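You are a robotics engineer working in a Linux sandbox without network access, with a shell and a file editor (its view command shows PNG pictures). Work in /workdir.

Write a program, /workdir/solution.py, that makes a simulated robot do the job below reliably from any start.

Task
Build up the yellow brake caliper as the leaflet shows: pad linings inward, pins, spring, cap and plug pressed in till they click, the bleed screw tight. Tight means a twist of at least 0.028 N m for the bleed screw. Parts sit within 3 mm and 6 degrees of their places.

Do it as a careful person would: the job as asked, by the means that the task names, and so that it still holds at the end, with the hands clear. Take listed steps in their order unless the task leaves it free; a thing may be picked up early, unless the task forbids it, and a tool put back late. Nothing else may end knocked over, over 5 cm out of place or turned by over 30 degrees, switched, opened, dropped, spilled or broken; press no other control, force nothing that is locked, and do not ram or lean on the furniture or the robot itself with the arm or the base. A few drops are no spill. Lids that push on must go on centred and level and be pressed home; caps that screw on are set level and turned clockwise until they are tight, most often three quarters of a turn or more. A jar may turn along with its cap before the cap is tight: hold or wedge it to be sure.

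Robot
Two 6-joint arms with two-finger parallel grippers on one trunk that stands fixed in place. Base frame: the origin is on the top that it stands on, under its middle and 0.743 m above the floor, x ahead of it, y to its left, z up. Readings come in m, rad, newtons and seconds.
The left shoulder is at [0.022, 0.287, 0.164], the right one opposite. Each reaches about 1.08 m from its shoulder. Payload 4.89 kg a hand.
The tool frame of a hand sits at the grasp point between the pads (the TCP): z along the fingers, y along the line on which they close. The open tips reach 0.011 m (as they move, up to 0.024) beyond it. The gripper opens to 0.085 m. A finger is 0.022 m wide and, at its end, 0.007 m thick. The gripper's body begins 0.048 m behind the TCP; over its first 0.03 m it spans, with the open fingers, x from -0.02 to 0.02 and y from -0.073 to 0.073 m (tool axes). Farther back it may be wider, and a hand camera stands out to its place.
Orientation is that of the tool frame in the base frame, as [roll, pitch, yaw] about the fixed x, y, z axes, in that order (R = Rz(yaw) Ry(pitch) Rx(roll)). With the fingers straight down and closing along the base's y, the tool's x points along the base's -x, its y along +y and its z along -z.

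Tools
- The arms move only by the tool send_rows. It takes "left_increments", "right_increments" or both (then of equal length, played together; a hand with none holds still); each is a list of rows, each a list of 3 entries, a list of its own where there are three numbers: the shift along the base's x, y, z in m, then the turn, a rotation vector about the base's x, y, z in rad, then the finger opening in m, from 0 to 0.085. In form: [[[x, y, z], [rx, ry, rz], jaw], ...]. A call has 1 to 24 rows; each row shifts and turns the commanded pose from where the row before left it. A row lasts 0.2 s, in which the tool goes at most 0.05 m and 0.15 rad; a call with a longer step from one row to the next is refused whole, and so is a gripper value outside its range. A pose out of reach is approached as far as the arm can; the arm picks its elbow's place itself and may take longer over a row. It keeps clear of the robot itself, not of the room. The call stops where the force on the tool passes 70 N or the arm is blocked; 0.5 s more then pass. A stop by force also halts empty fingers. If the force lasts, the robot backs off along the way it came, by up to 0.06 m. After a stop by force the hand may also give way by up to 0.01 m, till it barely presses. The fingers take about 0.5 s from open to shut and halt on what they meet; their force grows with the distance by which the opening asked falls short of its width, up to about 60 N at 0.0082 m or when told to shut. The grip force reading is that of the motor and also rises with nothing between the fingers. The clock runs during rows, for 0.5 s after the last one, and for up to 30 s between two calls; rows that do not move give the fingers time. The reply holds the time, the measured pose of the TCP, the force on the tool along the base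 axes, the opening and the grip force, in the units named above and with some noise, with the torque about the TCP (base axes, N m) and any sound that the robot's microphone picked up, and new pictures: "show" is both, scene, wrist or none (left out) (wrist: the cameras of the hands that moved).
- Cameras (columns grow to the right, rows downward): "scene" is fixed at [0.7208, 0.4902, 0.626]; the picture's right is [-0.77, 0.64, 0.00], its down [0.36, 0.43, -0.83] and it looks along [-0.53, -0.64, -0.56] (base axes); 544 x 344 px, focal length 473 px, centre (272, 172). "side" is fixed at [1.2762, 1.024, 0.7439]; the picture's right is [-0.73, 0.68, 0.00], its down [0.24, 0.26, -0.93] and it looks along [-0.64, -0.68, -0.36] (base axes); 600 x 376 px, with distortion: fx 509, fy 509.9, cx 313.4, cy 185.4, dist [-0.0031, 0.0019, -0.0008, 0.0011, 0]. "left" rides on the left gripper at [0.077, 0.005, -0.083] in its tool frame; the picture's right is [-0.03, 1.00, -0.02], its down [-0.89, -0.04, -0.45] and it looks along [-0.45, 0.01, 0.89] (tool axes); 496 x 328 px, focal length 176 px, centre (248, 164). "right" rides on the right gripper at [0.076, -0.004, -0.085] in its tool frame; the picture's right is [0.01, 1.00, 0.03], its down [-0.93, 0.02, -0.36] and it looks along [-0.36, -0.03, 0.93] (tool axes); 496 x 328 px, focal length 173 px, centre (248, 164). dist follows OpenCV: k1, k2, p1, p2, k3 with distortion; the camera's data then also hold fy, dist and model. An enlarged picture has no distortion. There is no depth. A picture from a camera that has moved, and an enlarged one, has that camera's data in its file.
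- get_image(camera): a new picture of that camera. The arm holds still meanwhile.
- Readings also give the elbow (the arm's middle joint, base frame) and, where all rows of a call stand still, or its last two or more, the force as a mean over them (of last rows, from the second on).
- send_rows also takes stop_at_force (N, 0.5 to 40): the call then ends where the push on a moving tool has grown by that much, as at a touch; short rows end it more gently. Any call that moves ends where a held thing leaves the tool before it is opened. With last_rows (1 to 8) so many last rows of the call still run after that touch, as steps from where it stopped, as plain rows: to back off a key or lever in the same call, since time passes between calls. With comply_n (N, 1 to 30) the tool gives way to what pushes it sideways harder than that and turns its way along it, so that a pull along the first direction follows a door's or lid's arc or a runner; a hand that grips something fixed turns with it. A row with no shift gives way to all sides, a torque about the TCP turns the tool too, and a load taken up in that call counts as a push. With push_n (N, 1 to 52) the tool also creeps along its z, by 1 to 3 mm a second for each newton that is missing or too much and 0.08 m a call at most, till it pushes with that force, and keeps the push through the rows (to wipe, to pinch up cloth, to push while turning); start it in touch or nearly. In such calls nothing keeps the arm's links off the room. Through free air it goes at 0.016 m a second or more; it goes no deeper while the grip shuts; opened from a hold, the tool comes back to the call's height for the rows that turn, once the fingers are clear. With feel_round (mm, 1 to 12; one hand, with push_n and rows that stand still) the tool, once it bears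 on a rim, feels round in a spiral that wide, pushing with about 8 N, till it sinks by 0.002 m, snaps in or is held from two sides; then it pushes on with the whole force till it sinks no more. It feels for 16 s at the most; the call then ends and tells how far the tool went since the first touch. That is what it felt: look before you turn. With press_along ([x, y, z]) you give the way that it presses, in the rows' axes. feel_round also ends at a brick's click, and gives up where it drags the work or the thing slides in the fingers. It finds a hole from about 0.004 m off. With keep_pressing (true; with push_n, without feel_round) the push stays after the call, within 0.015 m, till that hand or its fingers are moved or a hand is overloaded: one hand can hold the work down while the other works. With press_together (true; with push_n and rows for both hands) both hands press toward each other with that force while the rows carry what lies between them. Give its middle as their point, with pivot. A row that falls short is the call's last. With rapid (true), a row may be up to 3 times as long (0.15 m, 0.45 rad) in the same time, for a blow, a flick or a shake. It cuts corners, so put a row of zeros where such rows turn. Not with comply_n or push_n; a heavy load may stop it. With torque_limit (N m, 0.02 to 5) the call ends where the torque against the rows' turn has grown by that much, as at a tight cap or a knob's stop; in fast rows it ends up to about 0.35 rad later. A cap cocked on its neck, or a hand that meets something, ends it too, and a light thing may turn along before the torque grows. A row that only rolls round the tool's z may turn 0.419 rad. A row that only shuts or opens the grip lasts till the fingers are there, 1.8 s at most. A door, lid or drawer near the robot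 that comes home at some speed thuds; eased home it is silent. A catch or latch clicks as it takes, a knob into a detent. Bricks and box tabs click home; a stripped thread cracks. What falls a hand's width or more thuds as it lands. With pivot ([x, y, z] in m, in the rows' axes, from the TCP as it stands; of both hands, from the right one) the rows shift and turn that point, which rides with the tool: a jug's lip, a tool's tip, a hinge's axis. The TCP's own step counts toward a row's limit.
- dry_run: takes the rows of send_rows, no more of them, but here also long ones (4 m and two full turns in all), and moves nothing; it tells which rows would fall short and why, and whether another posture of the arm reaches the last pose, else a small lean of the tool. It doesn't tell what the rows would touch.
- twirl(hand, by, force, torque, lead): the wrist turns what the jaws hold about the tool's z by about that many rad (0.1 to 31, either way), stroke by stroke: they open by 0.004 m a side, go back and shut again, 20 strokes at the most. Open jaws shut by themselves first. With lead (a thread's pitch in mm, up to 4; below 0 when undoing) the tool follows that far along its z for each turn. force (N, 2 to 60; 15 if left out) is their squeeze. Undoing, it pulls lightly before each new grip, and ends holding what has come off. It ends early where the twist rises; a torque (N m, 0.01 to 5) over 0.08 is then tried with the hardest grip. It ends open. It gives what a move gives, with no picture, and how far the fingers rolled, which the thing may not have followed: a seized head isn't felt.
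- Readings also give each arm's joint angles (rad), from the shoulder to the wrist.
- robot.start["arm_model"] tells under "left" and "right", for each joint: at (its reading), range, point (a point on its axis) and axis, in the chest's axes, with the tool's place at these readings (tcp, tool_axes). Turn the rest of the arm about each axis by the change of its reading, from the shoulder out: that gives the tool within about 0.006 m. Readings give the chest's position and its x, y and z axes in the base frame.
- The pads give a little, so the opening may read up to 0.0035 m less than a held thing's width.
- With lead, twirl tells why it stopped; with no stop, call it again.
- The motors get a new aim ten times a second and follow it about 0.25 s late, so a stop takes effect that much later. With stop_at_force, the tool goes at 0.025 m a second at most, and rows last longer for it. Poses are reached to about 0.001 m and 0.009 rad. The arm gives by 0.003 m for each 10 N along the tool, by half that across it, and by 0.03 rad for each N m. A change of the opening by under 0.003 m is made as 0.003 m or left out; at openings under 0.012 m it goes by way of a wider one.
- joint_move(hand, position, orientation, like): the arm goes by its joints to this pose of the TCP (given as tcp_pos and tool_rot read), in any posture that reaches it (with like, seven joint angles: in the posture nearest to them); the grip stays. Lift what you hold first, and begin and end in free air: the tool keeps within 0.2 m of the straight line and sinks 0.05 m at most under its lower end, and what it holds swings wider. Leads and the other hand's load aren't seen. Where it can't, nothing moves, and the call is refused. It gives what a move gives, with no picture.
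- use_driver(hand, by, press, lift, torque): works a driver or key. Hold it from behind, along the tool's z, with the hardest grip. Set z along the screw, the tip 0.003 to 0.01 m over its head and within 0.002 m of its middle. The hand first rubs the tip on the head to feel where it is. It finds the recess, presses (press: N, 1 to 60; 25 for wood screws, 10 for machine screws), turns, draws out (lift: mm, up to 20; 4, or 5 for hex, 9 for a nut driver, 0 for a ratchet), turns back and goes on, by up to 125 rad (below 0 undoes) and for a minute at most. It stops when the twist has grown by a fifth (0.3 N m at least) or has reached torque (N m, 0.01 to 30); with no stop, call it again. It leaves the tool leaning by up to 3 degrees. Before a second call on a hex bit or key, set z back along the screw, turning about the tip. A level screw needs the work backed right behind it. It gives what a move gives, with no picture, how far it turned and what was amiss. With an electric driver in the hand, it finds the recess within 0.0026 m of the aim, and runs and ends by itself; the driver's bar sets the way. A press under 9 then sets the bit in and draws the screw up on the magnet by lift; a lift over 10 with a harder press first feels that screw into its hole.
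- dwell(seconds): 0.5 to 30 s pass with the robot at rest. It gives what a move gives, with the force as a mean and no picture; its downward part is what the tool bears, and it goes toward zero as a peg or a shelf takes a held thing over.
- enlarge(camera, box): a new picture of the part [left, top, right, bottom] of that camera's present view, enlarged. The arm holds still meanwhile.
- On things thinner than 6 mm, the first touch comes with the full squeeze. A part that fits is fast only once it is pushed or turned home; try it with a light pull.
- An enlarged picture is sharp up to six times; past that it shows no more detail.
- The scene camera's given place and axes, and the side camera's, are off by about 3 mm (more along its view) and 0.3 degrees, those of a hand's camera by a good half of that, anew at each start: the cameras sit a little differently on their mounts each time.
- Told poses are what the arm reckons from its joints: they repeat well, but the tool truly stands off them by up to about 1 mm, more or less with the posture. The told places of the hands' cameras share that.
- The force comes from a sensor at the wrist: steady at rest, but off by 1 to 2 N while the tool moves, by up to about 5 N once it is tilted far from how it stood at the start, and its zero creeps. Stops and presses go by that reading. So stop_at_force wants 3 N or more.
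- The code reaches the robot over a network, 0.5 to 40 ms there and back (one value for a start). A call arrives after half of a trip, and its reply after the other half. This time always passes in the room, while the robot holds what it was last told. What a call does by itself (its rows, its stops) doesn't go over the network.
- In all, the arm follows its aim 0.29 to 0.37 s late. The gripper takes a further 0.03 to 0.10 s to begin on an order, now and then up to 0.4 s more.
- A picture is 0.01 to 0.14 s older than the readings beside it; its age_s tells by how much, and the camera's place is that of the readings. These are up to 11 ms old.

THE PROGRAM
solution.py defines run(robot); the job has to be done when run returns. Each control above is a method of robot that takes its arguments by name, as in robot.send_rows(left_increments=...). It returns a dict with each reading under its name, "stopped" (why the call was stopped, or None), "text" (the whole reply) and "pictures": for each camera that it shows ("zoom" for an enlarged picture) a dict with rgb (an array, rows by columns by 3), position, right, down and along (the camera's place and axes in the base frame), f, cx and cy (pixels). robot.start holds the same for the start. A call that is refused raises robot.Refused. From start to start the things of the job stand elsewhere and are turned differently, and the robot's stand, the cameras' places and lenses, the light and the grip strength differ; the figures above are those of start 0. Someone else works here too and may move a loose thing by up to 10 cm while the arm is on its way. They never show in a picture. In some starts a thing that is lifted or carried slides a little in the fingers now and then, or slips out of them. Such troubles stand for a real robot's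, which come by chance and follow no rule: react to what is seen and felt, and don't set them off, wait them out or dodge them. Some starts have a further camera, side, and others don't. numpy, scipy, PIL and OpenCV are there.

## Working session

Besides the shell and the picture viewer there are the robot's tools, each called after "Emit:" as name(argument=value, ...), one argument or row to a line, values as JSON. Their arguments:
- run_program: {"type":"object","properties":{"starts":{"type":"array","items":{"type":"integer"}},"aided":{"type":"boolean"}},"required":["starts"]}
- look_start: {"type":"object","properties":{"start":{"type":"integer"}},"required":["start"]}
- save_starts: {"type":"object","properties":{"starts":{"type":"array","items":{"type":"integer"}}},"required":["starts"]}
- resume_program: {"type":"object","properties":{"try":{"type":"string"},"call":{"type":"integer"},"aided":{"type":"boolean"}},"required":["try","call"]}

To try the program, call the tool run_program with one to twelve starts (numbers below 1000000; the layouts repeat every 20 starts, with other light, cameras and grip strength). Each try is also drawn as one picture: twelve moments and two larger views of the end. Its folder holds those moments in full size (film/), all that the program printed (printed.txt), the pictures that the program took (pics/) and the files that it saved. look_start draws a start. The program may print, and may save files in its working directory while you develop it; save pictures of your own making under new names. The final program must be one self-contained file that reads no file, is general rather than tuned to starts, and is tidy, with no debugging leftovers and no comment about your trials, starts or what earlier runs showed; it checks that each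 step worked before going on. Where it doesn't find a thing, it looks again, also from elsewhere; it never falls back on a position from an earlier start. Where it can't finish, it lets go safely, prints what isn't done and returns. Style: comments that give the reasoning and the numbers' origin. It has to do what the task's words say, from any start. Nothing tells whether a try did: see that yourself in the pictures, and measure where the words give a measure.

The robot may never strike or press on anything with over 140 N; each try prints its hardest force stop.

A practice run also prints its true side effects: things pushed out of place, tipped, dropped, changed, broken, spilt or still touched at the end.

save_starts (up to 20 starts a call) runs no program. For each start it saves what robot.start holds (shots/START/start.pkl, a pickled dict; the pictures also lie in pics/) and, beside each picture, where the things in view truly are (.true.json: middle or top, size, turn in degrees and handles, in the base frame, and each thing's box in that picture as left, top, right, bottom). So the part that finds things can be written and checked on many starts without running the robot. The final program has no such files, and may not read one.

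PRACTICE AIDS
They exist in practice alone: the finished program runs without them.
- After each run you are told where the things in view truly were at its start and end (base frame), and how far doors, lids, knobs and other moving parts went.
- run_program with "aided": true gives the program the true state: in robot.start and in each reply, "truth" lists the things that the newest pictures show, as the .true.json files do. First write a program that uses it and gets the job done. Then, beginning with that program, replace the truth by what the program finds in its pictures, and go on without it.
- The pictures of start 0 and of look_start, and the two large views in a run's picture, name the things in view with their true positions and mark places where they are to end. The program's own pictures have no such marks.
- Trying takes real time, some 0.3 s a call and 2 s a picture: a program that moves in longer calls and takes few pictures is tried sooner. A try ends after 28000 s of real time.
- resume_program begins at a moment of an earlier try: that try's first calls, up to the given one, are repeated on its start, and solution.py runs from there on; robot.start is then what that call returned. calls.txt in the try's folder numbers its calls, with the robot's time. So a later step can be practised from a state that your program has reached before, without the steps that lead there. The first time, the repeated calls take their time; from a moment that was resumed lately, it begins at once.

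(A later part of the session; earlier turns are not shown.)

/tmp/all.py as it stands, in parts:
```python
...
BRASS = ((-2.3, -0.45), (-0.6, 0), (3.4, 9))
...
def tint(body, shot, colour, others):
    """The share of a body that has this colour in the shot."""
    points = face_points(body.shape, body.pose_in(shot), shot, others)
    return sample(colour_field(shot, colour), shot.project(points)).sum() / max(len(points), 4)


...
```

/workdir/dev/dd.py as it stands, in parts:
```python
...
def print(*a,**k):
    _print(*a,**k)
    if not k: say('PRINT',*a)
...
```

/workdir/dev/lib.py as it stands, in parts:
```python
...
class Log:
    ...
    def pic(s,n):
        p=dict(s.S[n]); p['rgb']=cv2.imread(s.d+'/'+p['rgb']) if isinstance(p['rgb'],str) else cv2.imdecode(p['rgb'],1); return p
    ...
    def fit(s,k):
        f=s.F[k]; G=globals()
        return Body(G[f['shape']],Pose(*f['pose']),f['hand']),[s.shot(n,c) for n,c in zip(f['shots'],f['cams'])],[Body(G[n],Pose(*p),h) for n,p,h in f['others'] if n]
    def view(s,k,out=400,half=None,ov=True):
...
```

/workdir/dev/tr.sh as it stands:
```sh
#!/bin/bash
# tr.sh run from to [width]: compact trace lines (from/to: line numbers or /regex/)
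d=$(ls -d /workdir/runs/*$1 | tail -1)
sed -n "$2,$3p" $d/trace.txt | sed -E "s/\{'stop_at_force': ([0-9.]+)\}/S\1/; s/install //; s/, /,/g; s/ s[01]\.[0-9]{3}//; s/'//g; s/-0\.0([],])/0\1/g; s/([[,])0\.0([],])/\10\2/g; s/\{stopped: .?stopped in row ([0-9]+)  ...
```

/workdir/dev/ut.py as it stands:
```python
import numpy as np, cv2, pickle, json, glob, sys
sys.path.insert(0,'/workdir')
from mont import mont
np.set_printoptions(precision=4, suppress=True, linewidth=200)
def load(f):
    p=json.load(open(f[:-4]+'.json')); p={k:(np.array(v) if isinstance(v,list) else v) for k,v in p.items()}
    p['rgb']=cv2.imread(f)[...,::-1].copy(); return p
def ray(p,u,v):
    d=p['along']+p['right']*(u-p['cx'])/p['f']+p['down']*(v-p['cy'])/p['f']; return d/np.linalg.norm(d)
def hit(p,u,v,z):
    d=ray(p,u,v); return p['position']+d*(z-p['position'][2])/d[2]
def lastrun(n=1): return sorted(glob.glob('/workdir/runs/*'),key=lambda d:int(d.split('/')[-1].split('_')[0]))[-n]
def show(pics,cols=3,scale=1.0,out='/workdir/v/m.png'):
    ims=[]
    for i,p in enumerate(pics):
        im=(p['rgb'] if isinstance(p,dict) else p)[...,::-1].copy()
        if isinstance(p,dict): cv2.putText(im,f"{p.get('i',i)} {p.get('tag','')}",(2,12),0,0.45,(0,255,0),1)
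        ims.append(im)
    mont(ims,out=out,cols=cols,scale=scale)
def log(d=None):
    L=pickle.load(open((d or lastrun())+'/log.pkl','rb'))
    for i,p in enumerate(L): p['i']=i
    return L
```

Emit:
run_program(
  starts=[61,62,65,67,68,69],
)

```text
start 61: the program ran to its end; ended at 607 s after 491 calls; force stops 0; side effects: none; picture: runs/038_start61/film.png
truly, at the start (base frame, m): caliper pad middle [0.505, -0.252, 0.044], turned 100.0 degrees; caliper pad middle [0.437, -0.264, 0.044], turned 100.0 degrees; pad pin middle [0.455, 0.154, 0.026], turned 91.0 degrees; pad pin middle [0.455, 0.203, 0.026], turned 91.0 degrees; pad spring middle [0.358, -0.312, 0.007], turned 87.0 degrees; bleed screw middle [0.404, 0.251, 0.018], turned 59.0 degrees; dust cap middle [0.471, 0.238, 0.021], turned 76.0 degrees; inlet plug middle [0.403, 0.3, 0.015], turned -172.0 degrees; small parts block middle [0.448, 0.227, 0.01], turned 91.0 degrees; pad rack middle [0.471, -0.258, 0.008], turned 100.0 degrees; leaflet middle [0.209, 0.017, 0.129], turned 96.0 degrees
truly, at the end (base frame, m): caliper pad middle [0.505, -0.252, 0.044], turned 100.0 degrees; caliper pad middle [0.437, -0.264, 0.044], turned 100.0 degrees; pad pin middle [0.455, 0.154, 0.026], turned 91.0 degrees; pad pin middle [0.455, 0.203, 0.026], turned 91.0 degrees; pad spring middle [0.358, -0.312, 0.007], turned 87.0 degrees; bleed screw middle [0.45, -0.003, 0.103], turned 13.0 degrees; dust cap middle [0.471, 0.238, 0.021], turned 76.0 degrees; inlet plug middle [0.607, 0.132, 0.002], turned -24.0 degrees
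inlet plug: DROP 0.012
Stopped: the inlet plug is not in after 7 attempts. Not fitted: inlet plug, dust cap
real 522 s, cpu 58, 128 pictures, 232 MB

start 62: the program ran to its end; ended at 520 s after 423 calls; force stops 0; side effects: none; picture: runs/038_start62/film.png
truly, at the start (base frame, m): caliper pad middle [0.452, -0.355, 0.044], turned 127.0 degrees; caliper pad middle [0.399, -0.395, 0.044], turned 127.0 degrees; pad pin middle [0.564, 0.041, 0.026], turned 125.0 degrees; pad pin middle [0.537, 0.08, 0.026], turned 125.0 degrees; pad spring middle [0.376, -0.259, 0.008], turned 113.0 degrees; bleed screw middle [0.47, 0.092, 0.019], turned 55.0 degrees; dust cap middle [0.506, 0.131, 0.021], turned 46.0 degrees; inlet plug middle [0.443, 0.131, 0.016], turned 153.0 degrees; pad rack middle [0.426, -0.375, 0.009], turned 127.0 degrees; small parts block middle [0.519, 0.097, 0.011], turned 125.0 degrees; leaflet middle [0.175, -0.053, 0.12], turned 88.0 degrees
truly, at the end (base frame, m): caliper pad middle [0.452, -0.355, 0.044], turned 127.0 degrees; caliper pad middle [0.399, -0.395, 0.044], turned 127.0 degrees; pad pin middle [0.564, 0.041, 0.026], turned 125.0 degrees; pad pin middle [0.537, 0.08, 0.026], turned 125.0 degrees; pad spring middle [0.376, -0.259, 0.008], turned 113.0 degrees; bleed screw middle [0.423, -0.1, 0.101], turned -137.0 degrees; dust cap middle [0.506, 0.131, 0.021], turned 46.0 degrees; inlet plug middle [0.354, 0.024, 0.003], turned -24.0 degrees
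inlet plug: DROP 0.006
inlet plug: it was not found
Stopped: the inlet plug is not in after 7 attempts. Not fitted: inlet plug, dust cap
real 478 s, cpu 50, 118 pictures, 226 MB

start 65: the program ran to its end; ended at 711 s after 876 calls; force stops 0; side effects: none; picture: runs/038_start65/film.png
truly, at the start (base frame, m): caliper pad middle [0.513, -0.416, 0.045], turned 80.0 degrees; caliper pad middle [0.446, -0.405, 0.045], turned 80.0 degrees; pad pin middle [0.531, 0.084, 0.027], turned 91.0 degrees; pad pin middle [0.529, 0.132, 0.027], turned 91.0 degrees; pad spring middle [0.346, -0.381, 0.009], turned 85.0 degrees; bleed screw middle [0.478, 0.18, 0.019], turned 103.0 degrees; dust cap middle [0.562, 0.166, 0.022], turned -71.0 degrees; inlet plug middle [0.477, 0.228, 0.017], turned -113.0 degrees; pad rack middle [0.479, -0.41, 0.01], turned 80.0 degrees; leaflet middle [0.284, 0.026, 0.12], turned 77.0 degrees; small parts block middle [0.523, 0.156, 0.012], turned 91.0 degrees
truly, at the end (base frame, m): caliper pad middle [0.513, -0.416, 0.045], turned 80.0 degrees; caliper pad middle [0.446, -0.405, 0.045], turned 80.0 degrees; pad pin middle [0.53, 0.083, 0.027], turned 91.0 degrees; pad pin middle [0.529, 0.132, 0.027], turned 91.0 degrees; pad spring middle [0.346, -0.381, 0.009], turned 85.0 degrees; bleed screw middle [0.447, -0.072, 0.104], turned -171.0 degrees; dust cap middle [0.573, 0.143, 0.021], turned -94.0 degrees; inlet plug middle [0.44, -0.181, 0.101], turned 119.0 degrees
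inlet plug: DROP 0.006
dust cap: DROP 0.012
dust cap: neither hand has room to take it
dust cap: neither hand has room to take it
dust cap: neither hand has room to take it
dust cap: neither hand has room to take it
dust cap: neither hand has room to take it
dust cap: it was not found
Stopped: the dust cap is not in after 7 attempts. Not fitted: dust cap
real 836 s, cpu 230, 560 pictures, 262 MB

start 67: the program ran to its end; ended at 519 s after 820 calls; force stops 0; side effects: none; picture: runs/038_start67/film.png
truly, at the start (base frame, m): caliper pad middle [0.51, -0.217, 0.042], turned 116.0 degrees; caliper pad middle [0.449, -0.247, 0.042], turned 116.0 degrees; pad pin middle [0.307, 0.134, 0.024], turned 126.0 degrees; pad pin middle [0.279, 0.173, 0.024], turned 126.0 degrees; pad spring middle [0.312, -0.215, 0.005], turned 114.0 degrees; bleed screw middle [0.21, 0.183, 0.016], turned -77.0 degrees; dust cap middle [0.265, 0.249, 0.019], turned -33.0 degrees; inlet plug middle [0.181, 0.222, 0.013], turned -127.0 degrees; pad rack middle [0.48, -0.232, 0.006], turned 116.0 degrees; leaflet middle [0.178, -0.265, 0.121], turned 125.0 degrees; small parts block middle [0.259, 0.189, 0.008], turned 126.0 degrees
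truly, at the end (base frame, m): caliper pad middle [0.51, -0.217, 0.042], turned 116.0 degrees; caliper pad middle [0.449, -0.247, 0.042], turned 116.0 degrees; pad pin middle [0.307, 0.134, 0.024], turned 126.0 degrees; pad pin middle [0.279, 0.173, 0.024], turned 126.0 degrees; pad spring middle [0.312, -0.215, 0.005], turned 114.0 degrees; bleed screw middle [0.21, 0.183, 0.016], turned -77.0 degrees; dust cap middle [0.265, 0.249, 0.019], turned -33.0 degrees; inlet plug middle [0.181, 0.222, 0.013], turned -127.0 degrees
bleed screw: it was not found
bleed screw: it was not found
bleed screw: it was not found
bleed screw: it was not found
bleed screw: it was not found
bleed screw: it was not found
bleed screw: it was not found
Stopped: the bleed screw is not in after 7 attempts. Not fitted: bleed screw, inlet plug, dust cap
real 625 s, cpu 167, 603 pictures, 260 MB

start 68: the program ran to its end; ended at 525 s after 413 calls; force stops 0; side effects: none; picture: runs/038_start68/film.png
truly, at the start (base frame, m): caliper pad middle [0.505, -0.363, 0.05], turned 139.0 degrees; caliper pad middle [0.46, -0.415, 0.05], turned 139.0 degrees; pad pin middle [0.516, 0.032, 0.032], turned 74.0 degrees; pad pin middle [0.529, 0.08, 0.032], turned 74.0 degrees; pad spring middle [0.301, -0.373, 0.013], turned 84.0 degrees; bleed screw middle [0.494, 0.141, 0.024], turned 89.0 degrees; dust cap middle [0.578, 0.101, 0.026], turned -30.0 degrees; inlet plug middle [0.507, 0.189, 0.021], turned 172.0 degrees; leaflet middle [0.279, -0.018, 0.141], turned 84.0 degrees; small parts block middle [0.53, 0.105, 0.016], turned 74.0 degrees; pad rack middle [0.483, -0.389, 0.014], turned 139.0 degrees
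truly, at the end (base frame, m): caliper pad middle [0.505, -0.363, 0.05], turned 139.0 degrees; caliper pad middle [0.46, -0.415, 0.05], turned 139.0 degrees; pad pin middle [0.516, 0.032, 0.032], turned 74.0 degrees; pad pin middle [0.529, 0.08, 0.032], turned 74.0 degrees; pad spring middle [0.307, -0.374, 0.01], turned 104.0 degrees; bleed screw middle [0.451, -0.095, 0.109], turned 166.0 degrees; dust cap middle [0.578, 0.101, 0.026], turned -30.0 degrees; inlet plug middle [0.324, -0.329, 0.008], turned -177.0 degrees
inlet plug: DROP 0.006
inlet plug: it was not found
Stopped: the inlet plug is not in after 7 attempts. Not fitted: inlet plug, dust cap
real 457 s, cpu 47, 94 pictures, 222 MB

start 69: the program ran to its end; ended at 526 s after 424 calls; force stops 0; side effects: none; picture: runs/038_start69/film.png
truly, at the start (base frame, m): caliper pad middle [0.43, -0.36, 0.05], turned -109.0 degrees; caliper pad middle [0.374, -0.32, 0.05], turned -110.0 degrees; pad pin middle [0.418, 0.061, 0.032], turned 73.0 degrees; pad pin middle [0.432, 0.107, 0.032], turned 73.0 degrees; pad spring middle [0.269, -0.348, 0.013], turned 77.0 degrees; bleed screw middle [0.399, 0.168, 0.024], turned -125.0 degrees; dust cap middle [0.466, 0.173, 0.026], turned -142.0 degrees; inlet plug middle [0.414, 0.215, 0.021], turned -49.0 degrees; pad rack middle [0.399, -0.35, 0.014], turned 71.0 degrees; leaflet middle [0.189, -0.033, 0.133], turned 92.0 degrees; small parts block middle [0.434, 0.132, 0.016], turned 73.0 degrees
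truly, at the end (base frame, m): caliper pad middle [0.43, -0.36, 0.05], turned -109.0 degrees; caliper pad middle [0.374, -0.32, 0.05], turned -110.0 degrees; pad pin middle [0.418, 0.061, 0.032], turned 73.0 degrees; pad pin middle [0.432, 0.107, 0.032], turned 73.0 degrees; pad spring middle [0.269, -0.348, 0.013], turned 77.0 degrees; bleed screw middle [0.405, -0.103, 0.108], turned 26.0 degrees; dust cap middle [0.466, 0.173, 0.026], turned -142.0 degrees; inlet plug middle [0.583, 0.031, 0.008], turned -24.0 degrees
inlet plug: DROP 0.006
Stopped: the inlet plug is not in after 7 attempts. Not fitted: inlet plug, dust cap
real 482 s, cpu 54, 113 pictures, 235 MB
```

```bash
cd /workdir/dev; ./tr.sh 038_start67 1 50 190 | awk '!/look_around [lr]/' | head -40; echo; grep "fit#" ../runs/037_start67/trace.txt | sed -n 1,32p | grep "BLOCK\|RACK" | cut -c1-130; for s in 61 62 65 68 69; do echo $s; grep "PLAN inlet\|PLAN dust" ../runs/038_start$s/trace.txt | cut -c1-150; done
```

```text
  11.7  fit#0 match_among CALIPER [341.0,-29.6,-6.3] [0,0.0,130.6] d[-1.0,0.4,-6.3] m0.42 n6127 [sc9,ri10,le11,si12]
  11.7  fit#1 match_among CALIPER [341.0,-29.6,-6.3] [0,0,-49.5] d[-1.0,0.4,-6.3] m0.39 n6008 [sc9,ri10,le11,si12]
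  11.7  fit#2 match_among CALIPER [341.1,-29.6,-6.1] [0,0.0,130.6] d[-0.9,0.4,-6.1] m0.42 n6141 [sc9,ri10,le11,si12]
  11.7  fit#3 match_among CALIPER [341.0,-29.5,-5.9] [0,0,-49.4] d[-1.0,0.5,-5.9] m0.39 n6014 [sc9,ri10,le11,si12]
  11.7  fit#4 calibrated_fit CALIPER [342.0,-28.1,-10.0] [0,0.0,130.5] d[1.0,1.6,-3.7] m0.70 n6119 [sc9,ri10,le11,si12]
  11.7  fit#5 right_way_round CALIPER [342.0,-28.0,-9.9] [0,0.0,-49.5] d[0,0,0.0] m0.62 n5993 [sc9,ri10,le11,si12]
  11.7  fit#6 right_way_round CALIPER [342.0,-28.1,-10.0] [0,0.0,130.5] d[0,0.0,0] m0.69 n6118 [sc9,ri10,le11,si12]
  11.7  fit#7 match_among LEAFLET [178.8,-266.7,-10.7] [0,0.0,125.0] d[-1.3,-2.6,-0.8] m0.77 n1460 [sc0,ri1,le2,le4,ri5,le6,ri7,sc8]
  11.7  fit#8 match_among LEAFLET [178.8,-266.7,-10.7] [0,0.0,125.0] d[-1.3,-2.6,-0.8] m0.77 n1460 [sc0,ri1,le2,le4,ri5,le6,ri7,sc8]
  11.7  fit#9 match_among LEAFLET [178.8,-266.7,-10.7] [0,0.0,125.0] d[4.8,9.5,-0.8] m0.77 n1460 [sc0,ri1,le2,le4,ri5,le6,ri7,sc8]
  11.7  fit#10 match_among LEAFLET [177.1,-261.8,-7.4] [0,0,124.8] d[9.2,2.3,2.6] m0.84 n1469 [sc0,ri1,le2,le4,ri5,le6,ri7,sc8]
  11.7  fit#11 right_way_round LEAFLET [177.5,-265.1,-6.0] [0,0,-55.1] d[0.4,-3.3,1.4] m0.50 n2038 [sc0,ri1,le2,le4,ri5,le6,ri7,sc8]
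  11.7  fit#12 right_way_round LEAFLET [177.2,-261.1,-6.0] [0,0,124.9] d[0.1,0.7,1.3] m0.84 n1469 [sc0,ri1,le2,le4,ri5,le6,ri7,sc8]
  11.7  fit#13 match_among BLOCK [258.4,190.3,-10.0] [0,0,126.4] d[-0.7,0.8,-0.1] m0.69 n2587 [sc13,ri14,le15,si16]
  11.7  fit#14 match_among BLOCK [258.5,190.5,-10.1] [0,0,-53.5] d[-0.6,0.9,-0.1] m0.57 n2566 [sc13,ri14,le15,si16]
  11.7  fit#15 match_among BLOCK [258.4,190.3,-10.0] [0,0,126.4] d[-0.7,-6.3,-0.1] m0.69 n2588 [sc13,ri14,le15,si16]
  11.7  fit#16 match_among BLOCK [258.5,190.5,-10.1] [0,0,-53.5] d[-0.6,-2.6,-0.1] m0.56 n2566 [sc13,ri14,le15,si16]
  11.7  fit#17 right_way_round BLOCK [258.6,190.5,-10.1] [0,0,-53.4] d[0.1,0.2,0] m0.56 n2569 [sc13,ri14,le15,si16]
  11.7  fit#18 right_way_round BLOCK [258.4,190.3,-10.0] [0,0,126.3] d[0,-0.1,0.1] m0.71 n2592 [sc13,ri14,le15,si16]
  11.7  fit#19 match_among RACK [479.4,-231.7,-9.9] [0,0.0,116.2] d[-0.6,-0.5,0] m0.65 n3207 [sc17,ri18,le19,si20]
  11.7  fit#20 match_among RACK [479.4,-231.7,-9.9] [0,0.0,116.2] d[2.2,-3.3,0] m0.65 n3207 [sc17,ri18,le19,si20]
  11.7  fit#21 match_among RACK [479.4,-231.7,-9.9] [0,0,-63.8] d[-0.6,-0.5,0] m0.65 n3200 [sc17,ri18,le19,si20]
  11.7  fit#22 match_among RACK [479.4,-231.7,-9.9] [0,0,-63.8] d[-0.6,-0.5,0] m0.65 n3201 [sc17,ri18,le19,si20]
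  11.7  fit#23 right_way_round RACK [479.4,-231.7,-9.9] [0,0,-63.8] d[0,0,0] m0.65 n3198 [sc17,ri18,le19,si20]
  11.7  fit#24 right_way_round RACK [479.4,-231.7,-9.9] [0,0.0,116.2] d[0,0,0] m0.65 n3206 [sc17,ri18,le19,si20]
  11.7  fit#25 match_among PAD [444.3,-248.8,75.8] [0,0,116.3] d[-0.2,0.1,0.3] m0.61 n1444 [sc17,ri18,le19,si20]
  11.7  fit#26 match_among PAD [505.6,-218.8,75.9] [-0.1,0,116.4] d[0.1,0,0.4] m0.64 n1416 [sc17,ri18,le19,si20]
  11.7  fit#27 match_among PAD [505.6,-218.8,75.9] [-0.1,0,116.4] d[1.1,-4.2,0.4] m0.65 n1416 [sc17,ri18,le19,si20]
  11.7  fit#28 match_among PAD [444.2,-248.7,75.8] [0,0.0,116.2] d[0.7,-4.1,0.3] m0.60 n1443 [sc17,ri18,le19,si20]
  11.7  fit#29 match_among PAD [444.3,-248.8,75.8] [0,0,116.2] d[-0.2,0.1,0.3] m0.61 n1434 [sc17,ri18,le19,si20]
  11.7  fit#30 match_among PAD [444.2,-248.7,75.8] [0,0.0,116.2] d[0.7,-4.1,0.3] m0.60 n1433 [sc17,ri18,le19,si20]
  11.7  fit#31 match_among PAD [444.3,-248.8,75.8] [0,0,116.3] d[-1.1,4.3,0.3] m0.62 n1434 [sc17,ri18,le19,si20]
  11.7  fit#32 match_among PAD [439.6,-238.3,76.0] [0,0,114.5] d[1.4,0,0.4] m0.34 n1411 [sc17,ri18,le19,si20]
  11.7  way left [ 0.21  0.45  0.5  -2.85] [ 0.21  0.27  0.6  -1.5 ] room [1. 1.] top 0.60 n 11
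  24.4 make_way travel l 11  [296.6,232.6,600.5] F [-0.1,0.3,-0.1] gap 85.3 0.0 
  24.4  way right [ 0.23  0.37  0.5  -2.85] [ 1.06  0.6   0.18 -2.87] room [1. 1.] top 0.48 n 17
  28.4 look_at travel r 17  [233.1,165.1,179.8] F [0,0.2,0.7] gap 85.3 0.0 
  28.4  fit#33 follow BLOCK [259.2,189.5,-9.8] [0,0,126.5] d[0.8,-0.8,0.2] m0.67 n475 [ri21]
  28.4  fit#34 match_among PIN [306.5,194.5,22.2] [0,0,-143.9] d[-0.1,1.7,0] m0.56 n95 [ri21]
  28.4  fit#35 match_among PIN [335.5,155.4,22.2] [0,0,-143.8] d[-0.1,1.9,0] m0.61 n95 [ri21]

  11.7  fit#13 match_among BLOCK [258.2, 190.4, -10.3] [0.0, -0.0, 126.4] s1.019 d[-0.9, 0.9, -0.1] m0.67 n2588 ['sc13', 'ri14', '
  11.7  fit#14 match_among BLOCK [258.3, 190.5, -10.3] [-0.0, 0.0, -53.5] s1.019 d[-0.8, 1.0, -0.1] m0.55 n2572 ['sc13', 'ri14', '
  11.7  fit#15 match_among BLOCK [259.5, 192.6, -10.3] [-0.0, 0.0, 124.4] s1.019 d[-3.1, -4.1, -0.1] m0.37 n2607 ['sc13', 'ri14', 
  11.7  fit#16 match_among BLOCK [258.3, 190.5, -10.3] [-0.0, 0.0, -53.5] s1.019 d[-0.8, -2.6, -0.1] m0.55 n2571 ['sc13', 'ri14', 
  11.7  fit#17 right_way_round BLOCK [258.4, 190.5, -10.3] [-0.0, 0.0, -53.5] s1.019 d[0.1, 0.1, -0.0] m0.55 n2573 ['sc13', 'ri14'
  11.7  fit#18 right_way_round BLOCK [258.2, 190.4, -10.2] [0.0, -0.0, 126.3] s1.019 d[-0.0, -0.0, 0.1] m0.68 n2589 ['sc13', 'ri14
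  11.7  fit#19 match_among RACK [479.3, -231.8, -10.1] [0.0, 0.0, 116.2] s1.019 d[-0.7, -0.6, 0.1] m0.64 n3200 ['sc17', 'ri18', 'l
  11.7  fit#20 match_among RACK [479.3, -231.8, -10.1] [0.0, 0.0, 116.2] s1.019 d[2.1, -0.6, 0.1] m0.64 n3199 ['sc17', 'ri18', 'le
  11.7  fit#21 match_among RACK [479.3, -231.8, -10.1] [-0.0, -0.0, -63.8] s1.019 d[2.1, -0.6, 0.1] m0.64 n3205 ['sc17', 'ri18', '
  11.7  fit#22 match_among RACK [479.3, -231.8, -10.1] [-0.0, -0.0, -63.8] s1.019 d[-0.7, -0.6, 0.1] m0.64 n3204 ['sc17', 'ri18', 
  11.7  fit#23 right_way_round RACK [479.2, -231.8, -10.1] [0.0, 0.0, 116.2] s1.019 d[-0.0, -0.0, -0.0] m0.64 n3201 ['sc17', 'ri18
  11.7  fit#24 right_way_round RACK [479.2, -231.8, -10.1] [-0.0, -0.0, -63.8] s1.019 d[-0.0, -0.0, -0.0] m0.64 n3206 ['sc17', 'ri
61
 258.0 PLAN inlet plug right   lean 0 cost 0.00 short 0.000 [[0.96, 0.79, 0.04, -0.1], [0.39, 0.49, 0.13, -0.26]]
 278.6 PLAN inlet plug right  REST lean 102 cost 1.33 short 0.002 [[0.99, 0.85, 0.02, -0.47], [0.62, 0.75, 0.02, 0.1]]
 301.6 PLAN inlet plug right  REST lean 102 cost 1.33 short 0.002 [[0.62, 0.75, 0.02, 0.04], [0.62, 0.75, 0.02, 0.1]]
 322.9 PLAN inlet plug right  REST lean 102 cost 1.33 short 0.002 [[0.62, 0.75, 0.02, 0.09], [0.62, 0.75, 0.02, 0.1]]
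 422.3 PLAN inlet plug right  REST lean 102 cost 1.33 short 0.002 [[0.62, 0.75, 0.02, 0.09], [0.62, 0.75, 0.02, 0.1]]
 494.4 PLAN inlet plug right  REST lean 102 cost 1.33 short 0.002 [[0.62, 0.75, 0.02, 0.1], [0.62, 0.75, 0.02, 0.1]]
 571.3 PLAN inlet plug right  REST lean 102 cost 1.33 short 0.002 [[0.62, 0.75, 0.02, 0.09], [0.62, 0.75, 0.02, 0.1]]
62
 269.5 PLAN inlet plug left   lean 0 cost 0.00 short 0.000 [[0.36, 0.46, 0.04, -0.08], [0.86, 0.71, 0.12, -0.17]]
 290.1 PLAN inlet plug left  REST lean 102 cost 1.33 short 0.002 [[0.44, 0.5, 0.04, -2.02], [0.69, 0.47, 0.02, -1.93]]
 311.3 PLAN inlet plug left  REST lean 102 cost 1.33 short 0.002 [[0.69, 0.47, 0.02, -1.92], [0.69, 0.47, 0.02, -1.93]]
 330.5 PLAN inlet plug left  REST lean 102 cost 1.33 short 0.002 [[0.69, 0.47, 0.02, -1.93], [0.69, 0.47, 0.02, -1.93]]
 390.6 PLAN inlet plug left  REST lean 102 cost 1.33 short 0.002 [[0.69, 0.47, 0.02, -1.91], [0.69, 0.47, 0.02, -1.93]]
 454.0 PLAN inlet plug left  REST lean 102 cost 1.33 short 0.002 [[0.69, 0.47, 0.02, -1.92], [0.69, 0.47, 0.02, -1.93]]
65
 232.2 PLAN inlet plug left   lean 0 cost 0.00 short 0.000 [[0.13, 0.44, 0.04, -0.38], [0.82, 0.7, 0.13, -0.29]]
 251.3 PLAN inlet plug left   lean 102 cost 1.15 short 0.002 [[0.05, 0.46, 0.03, 0.89], [0.8, 0.68, 0.13, -0.83]]
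 282.9 PLAN inlet plug left begun  lean 0 cost 0.00 short 0.000 [[0.82, 0.7, 0.13, 0.23], [0.82, 0.7, 0.13, 0.23]]
 305.9 PLAN dust cap left   lean 0 cost 0.00 short 0.000 [[0.23, 0.55, 0.04, 0.51], [0.69, 0.61, 0.14, 0.63]]
68
 234.9 PLAN inlet plug left   lean 0 cost 0.00 short 0.000 [[0.21, 0.49, 0.05, -0.06], [0.84, 0.72, 0.13, -0.29]]
 255.2 PLAN inlet plug left  REST lean 102 cost 1.33 short 0.002 [[0.07, 0.48, 0.03, 1.38], [1.07, 0.8, 0.03, 2.64]]
 282.9 PLAN inlet plug left  REST lean 102 cost 1.33 short 0.002 [[1.07, 0.8, 0.03, 2.59], [1.07, 0.8, 0.03, 2.64]]
 308.0 PLAN inlet plug left  REST lean 102 cost 1.33 short 0.002 [[1.07, 0.8, 0.03, 2.66], [1.07, 0.8, 0.03, 2.64]]
 374.6 PLAN inlet plug left  REST lean 102 cost 1.33 short 0.002 [[1.07, 0.8, 0.03, 2.65], [1.07, 0.8, 0.03, 2.64]]
 447.1 PLAN inlet plug left  REST lean 102 cost 1.33 short 0.002 [[1.07, 0.8, 0.03, 2.64], [1.07, 0.8, 0.03, 2.64]]
69
 244.7 PLAN inlet plug left   lean 0 cost 0.00 short 0.000 [[0.19, 0.39, 0.05, -0.11], [0.89, 0.7, 0.13, -0.2]]
 265.4 PLAN inlet plug left  REST lean 102 cost 1.33 short 0.002 [[0.07, 0.38, 0.03, 1.45], [0.45, 0.63, 0.03, 0.98]]
 288.1 PLAN inlet plug left  REST lean 102 cost 1.33 short 0.002 [[0.46, 0.63, 0.03, 0.82], [0.45, 0.63, 0.03, 0.98]]
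 308.0 PLAN inlet plug left  REST lean 102 cost 1.33 short 0.002 [[0.45, 0.63, 0.03, 0.98], [0.45, 0.63, 0.03, 0.98]]
 365.0 PLAN inlet plug left  REST lean 102 cost 1.33 short 0.002 [[0.46, 0.63, 0.03, 0.98], [0.45, 0.63, 0.03, 0.98]]
 433.4 PLAN inlet plug left  REST lean 102 cost 1.33 short 0.002 [[0.46, 0.63, 0.03, 0.97], [0.45, 0.63, 0.03, 0.98]]
 500.1 PLAN inlet plug left  REST lean 102 cost 1.33 short 0.002 [[0.46, 0.63, 0.03, 0.99], [0.45, 0.63, 0.03, 0.98]]
```

```bash
cd /workdir/dev; grep "SCREW" ../runs/038_start67/trace.txt | head -8 | cut -c1-140; grep "SCREW" ../runs/037_start67/trace.txt | head -4 | cut -c1-140; cat > t25.py <<'E'
from lib import *
ims=[]
for d in ('038_start67','037_start67'):
    L=Log(d)
    ks=[k for k,f in enumerate(L.F) if f['shape']=='SCREW'][:4]
    k=max(ks,key=lambda k:L.F[k]['match'])
    b,shots,o=L.fit(k); print(d,k,tint(b,shots[0],BRASS,o))
    ims+=L.view(k,330,0.02); ims.append(L.pic(L.F[k]['shots'][0])['rgb'])
show(ims,4)
E
python t25.py
```

```text
  28.4  fit#41 match_among SCREW [212.6, 184.5, 29.6] [0.0, -0.0, 166.5] s1.019 d[-0.3, -0.4, 0.0] m0.34 n42 ['ri21']
  28.4  fit#42 match_among SCREW [212.5, 184.6, 29.6] [0.0, 0.0, 126.4] s1.019 d[-0.4, -0.3, 0.0] m0.39 n43 ['ri21']
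  28.4  fit#43 match_among SCREW [211.6, 187.1, 29.6] [0.0, -0.0, 146.5] s1.019 d[-1.3, 0.7, 0.0] m0.22 n38 ['ri21']
  28.4  fit#44 match_among SCREW [186.1, 217.6, 29.6] [-0.0, 0.0, 146.5] s1.019 d[0.6, -0.1, -0.0] m0.21 n41 ['ri21']
  28.4  fit#59 match_among SCREW [245.4, 161.6, 16.2] [90.0, 0.0, -137.4] s1.019 d[-1.2, -0.3, 0.0] m0.29 n128 ['ri23']
  28.4  fit#60 match_among SCREW [268.4, 139.4, 16.2] [90.0, 0.0, 44.9] s1.019 d[-0.1, -0.6, 0.0] m0.24 n114 ['ri23']
  28.4  fit#61 match_among SCREW [246.6, 162.3, 16.2] [90.0, -0.0, -150.4] s1.019 d[0.0, -0.5, 0.0] m0.14 n116 ['ri23']
  28.4  fit#62 match_among SCREW [277.6, 134.4, 16.2] [90.0, -0.0, 30.5] s1.019 d[-0.4, 0.1, 0.0] m0.04 n188 ['ri23']
  29.9  fit#41 match_among SCREW [211.9, 187.3, 29.5] [0.0, -0.0, 126.5] s1.019 d[-1.1, 0.7, 0.0] m0.23 n43 ['ri21']
  29.9  fit#42 match_among SCREW [214.1, 186.9, 29.5] [0.0, 0.0, 166.7] s1.019 d[1.0, 0.3, -0.0] m0.31 n42 ['ri21']
  29.9  fit#43 match_among SCREW [209.6, 182.7, 29.5] [0.0, -0.0, 146.3] s1.019 d[-0.3, 0.9, -0.0] m0.52 n38 ['ri21']
  29.9  fit#44 match_among SCREW [186.4, 224.4, 29.4] [0.0, 0.0, 167.1] s1.019 d[0.8, -1.3, -0.0] m0.26 n41 ['ri21']
038_start67 42 0.930593
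037_start67 43 0.9523926
```

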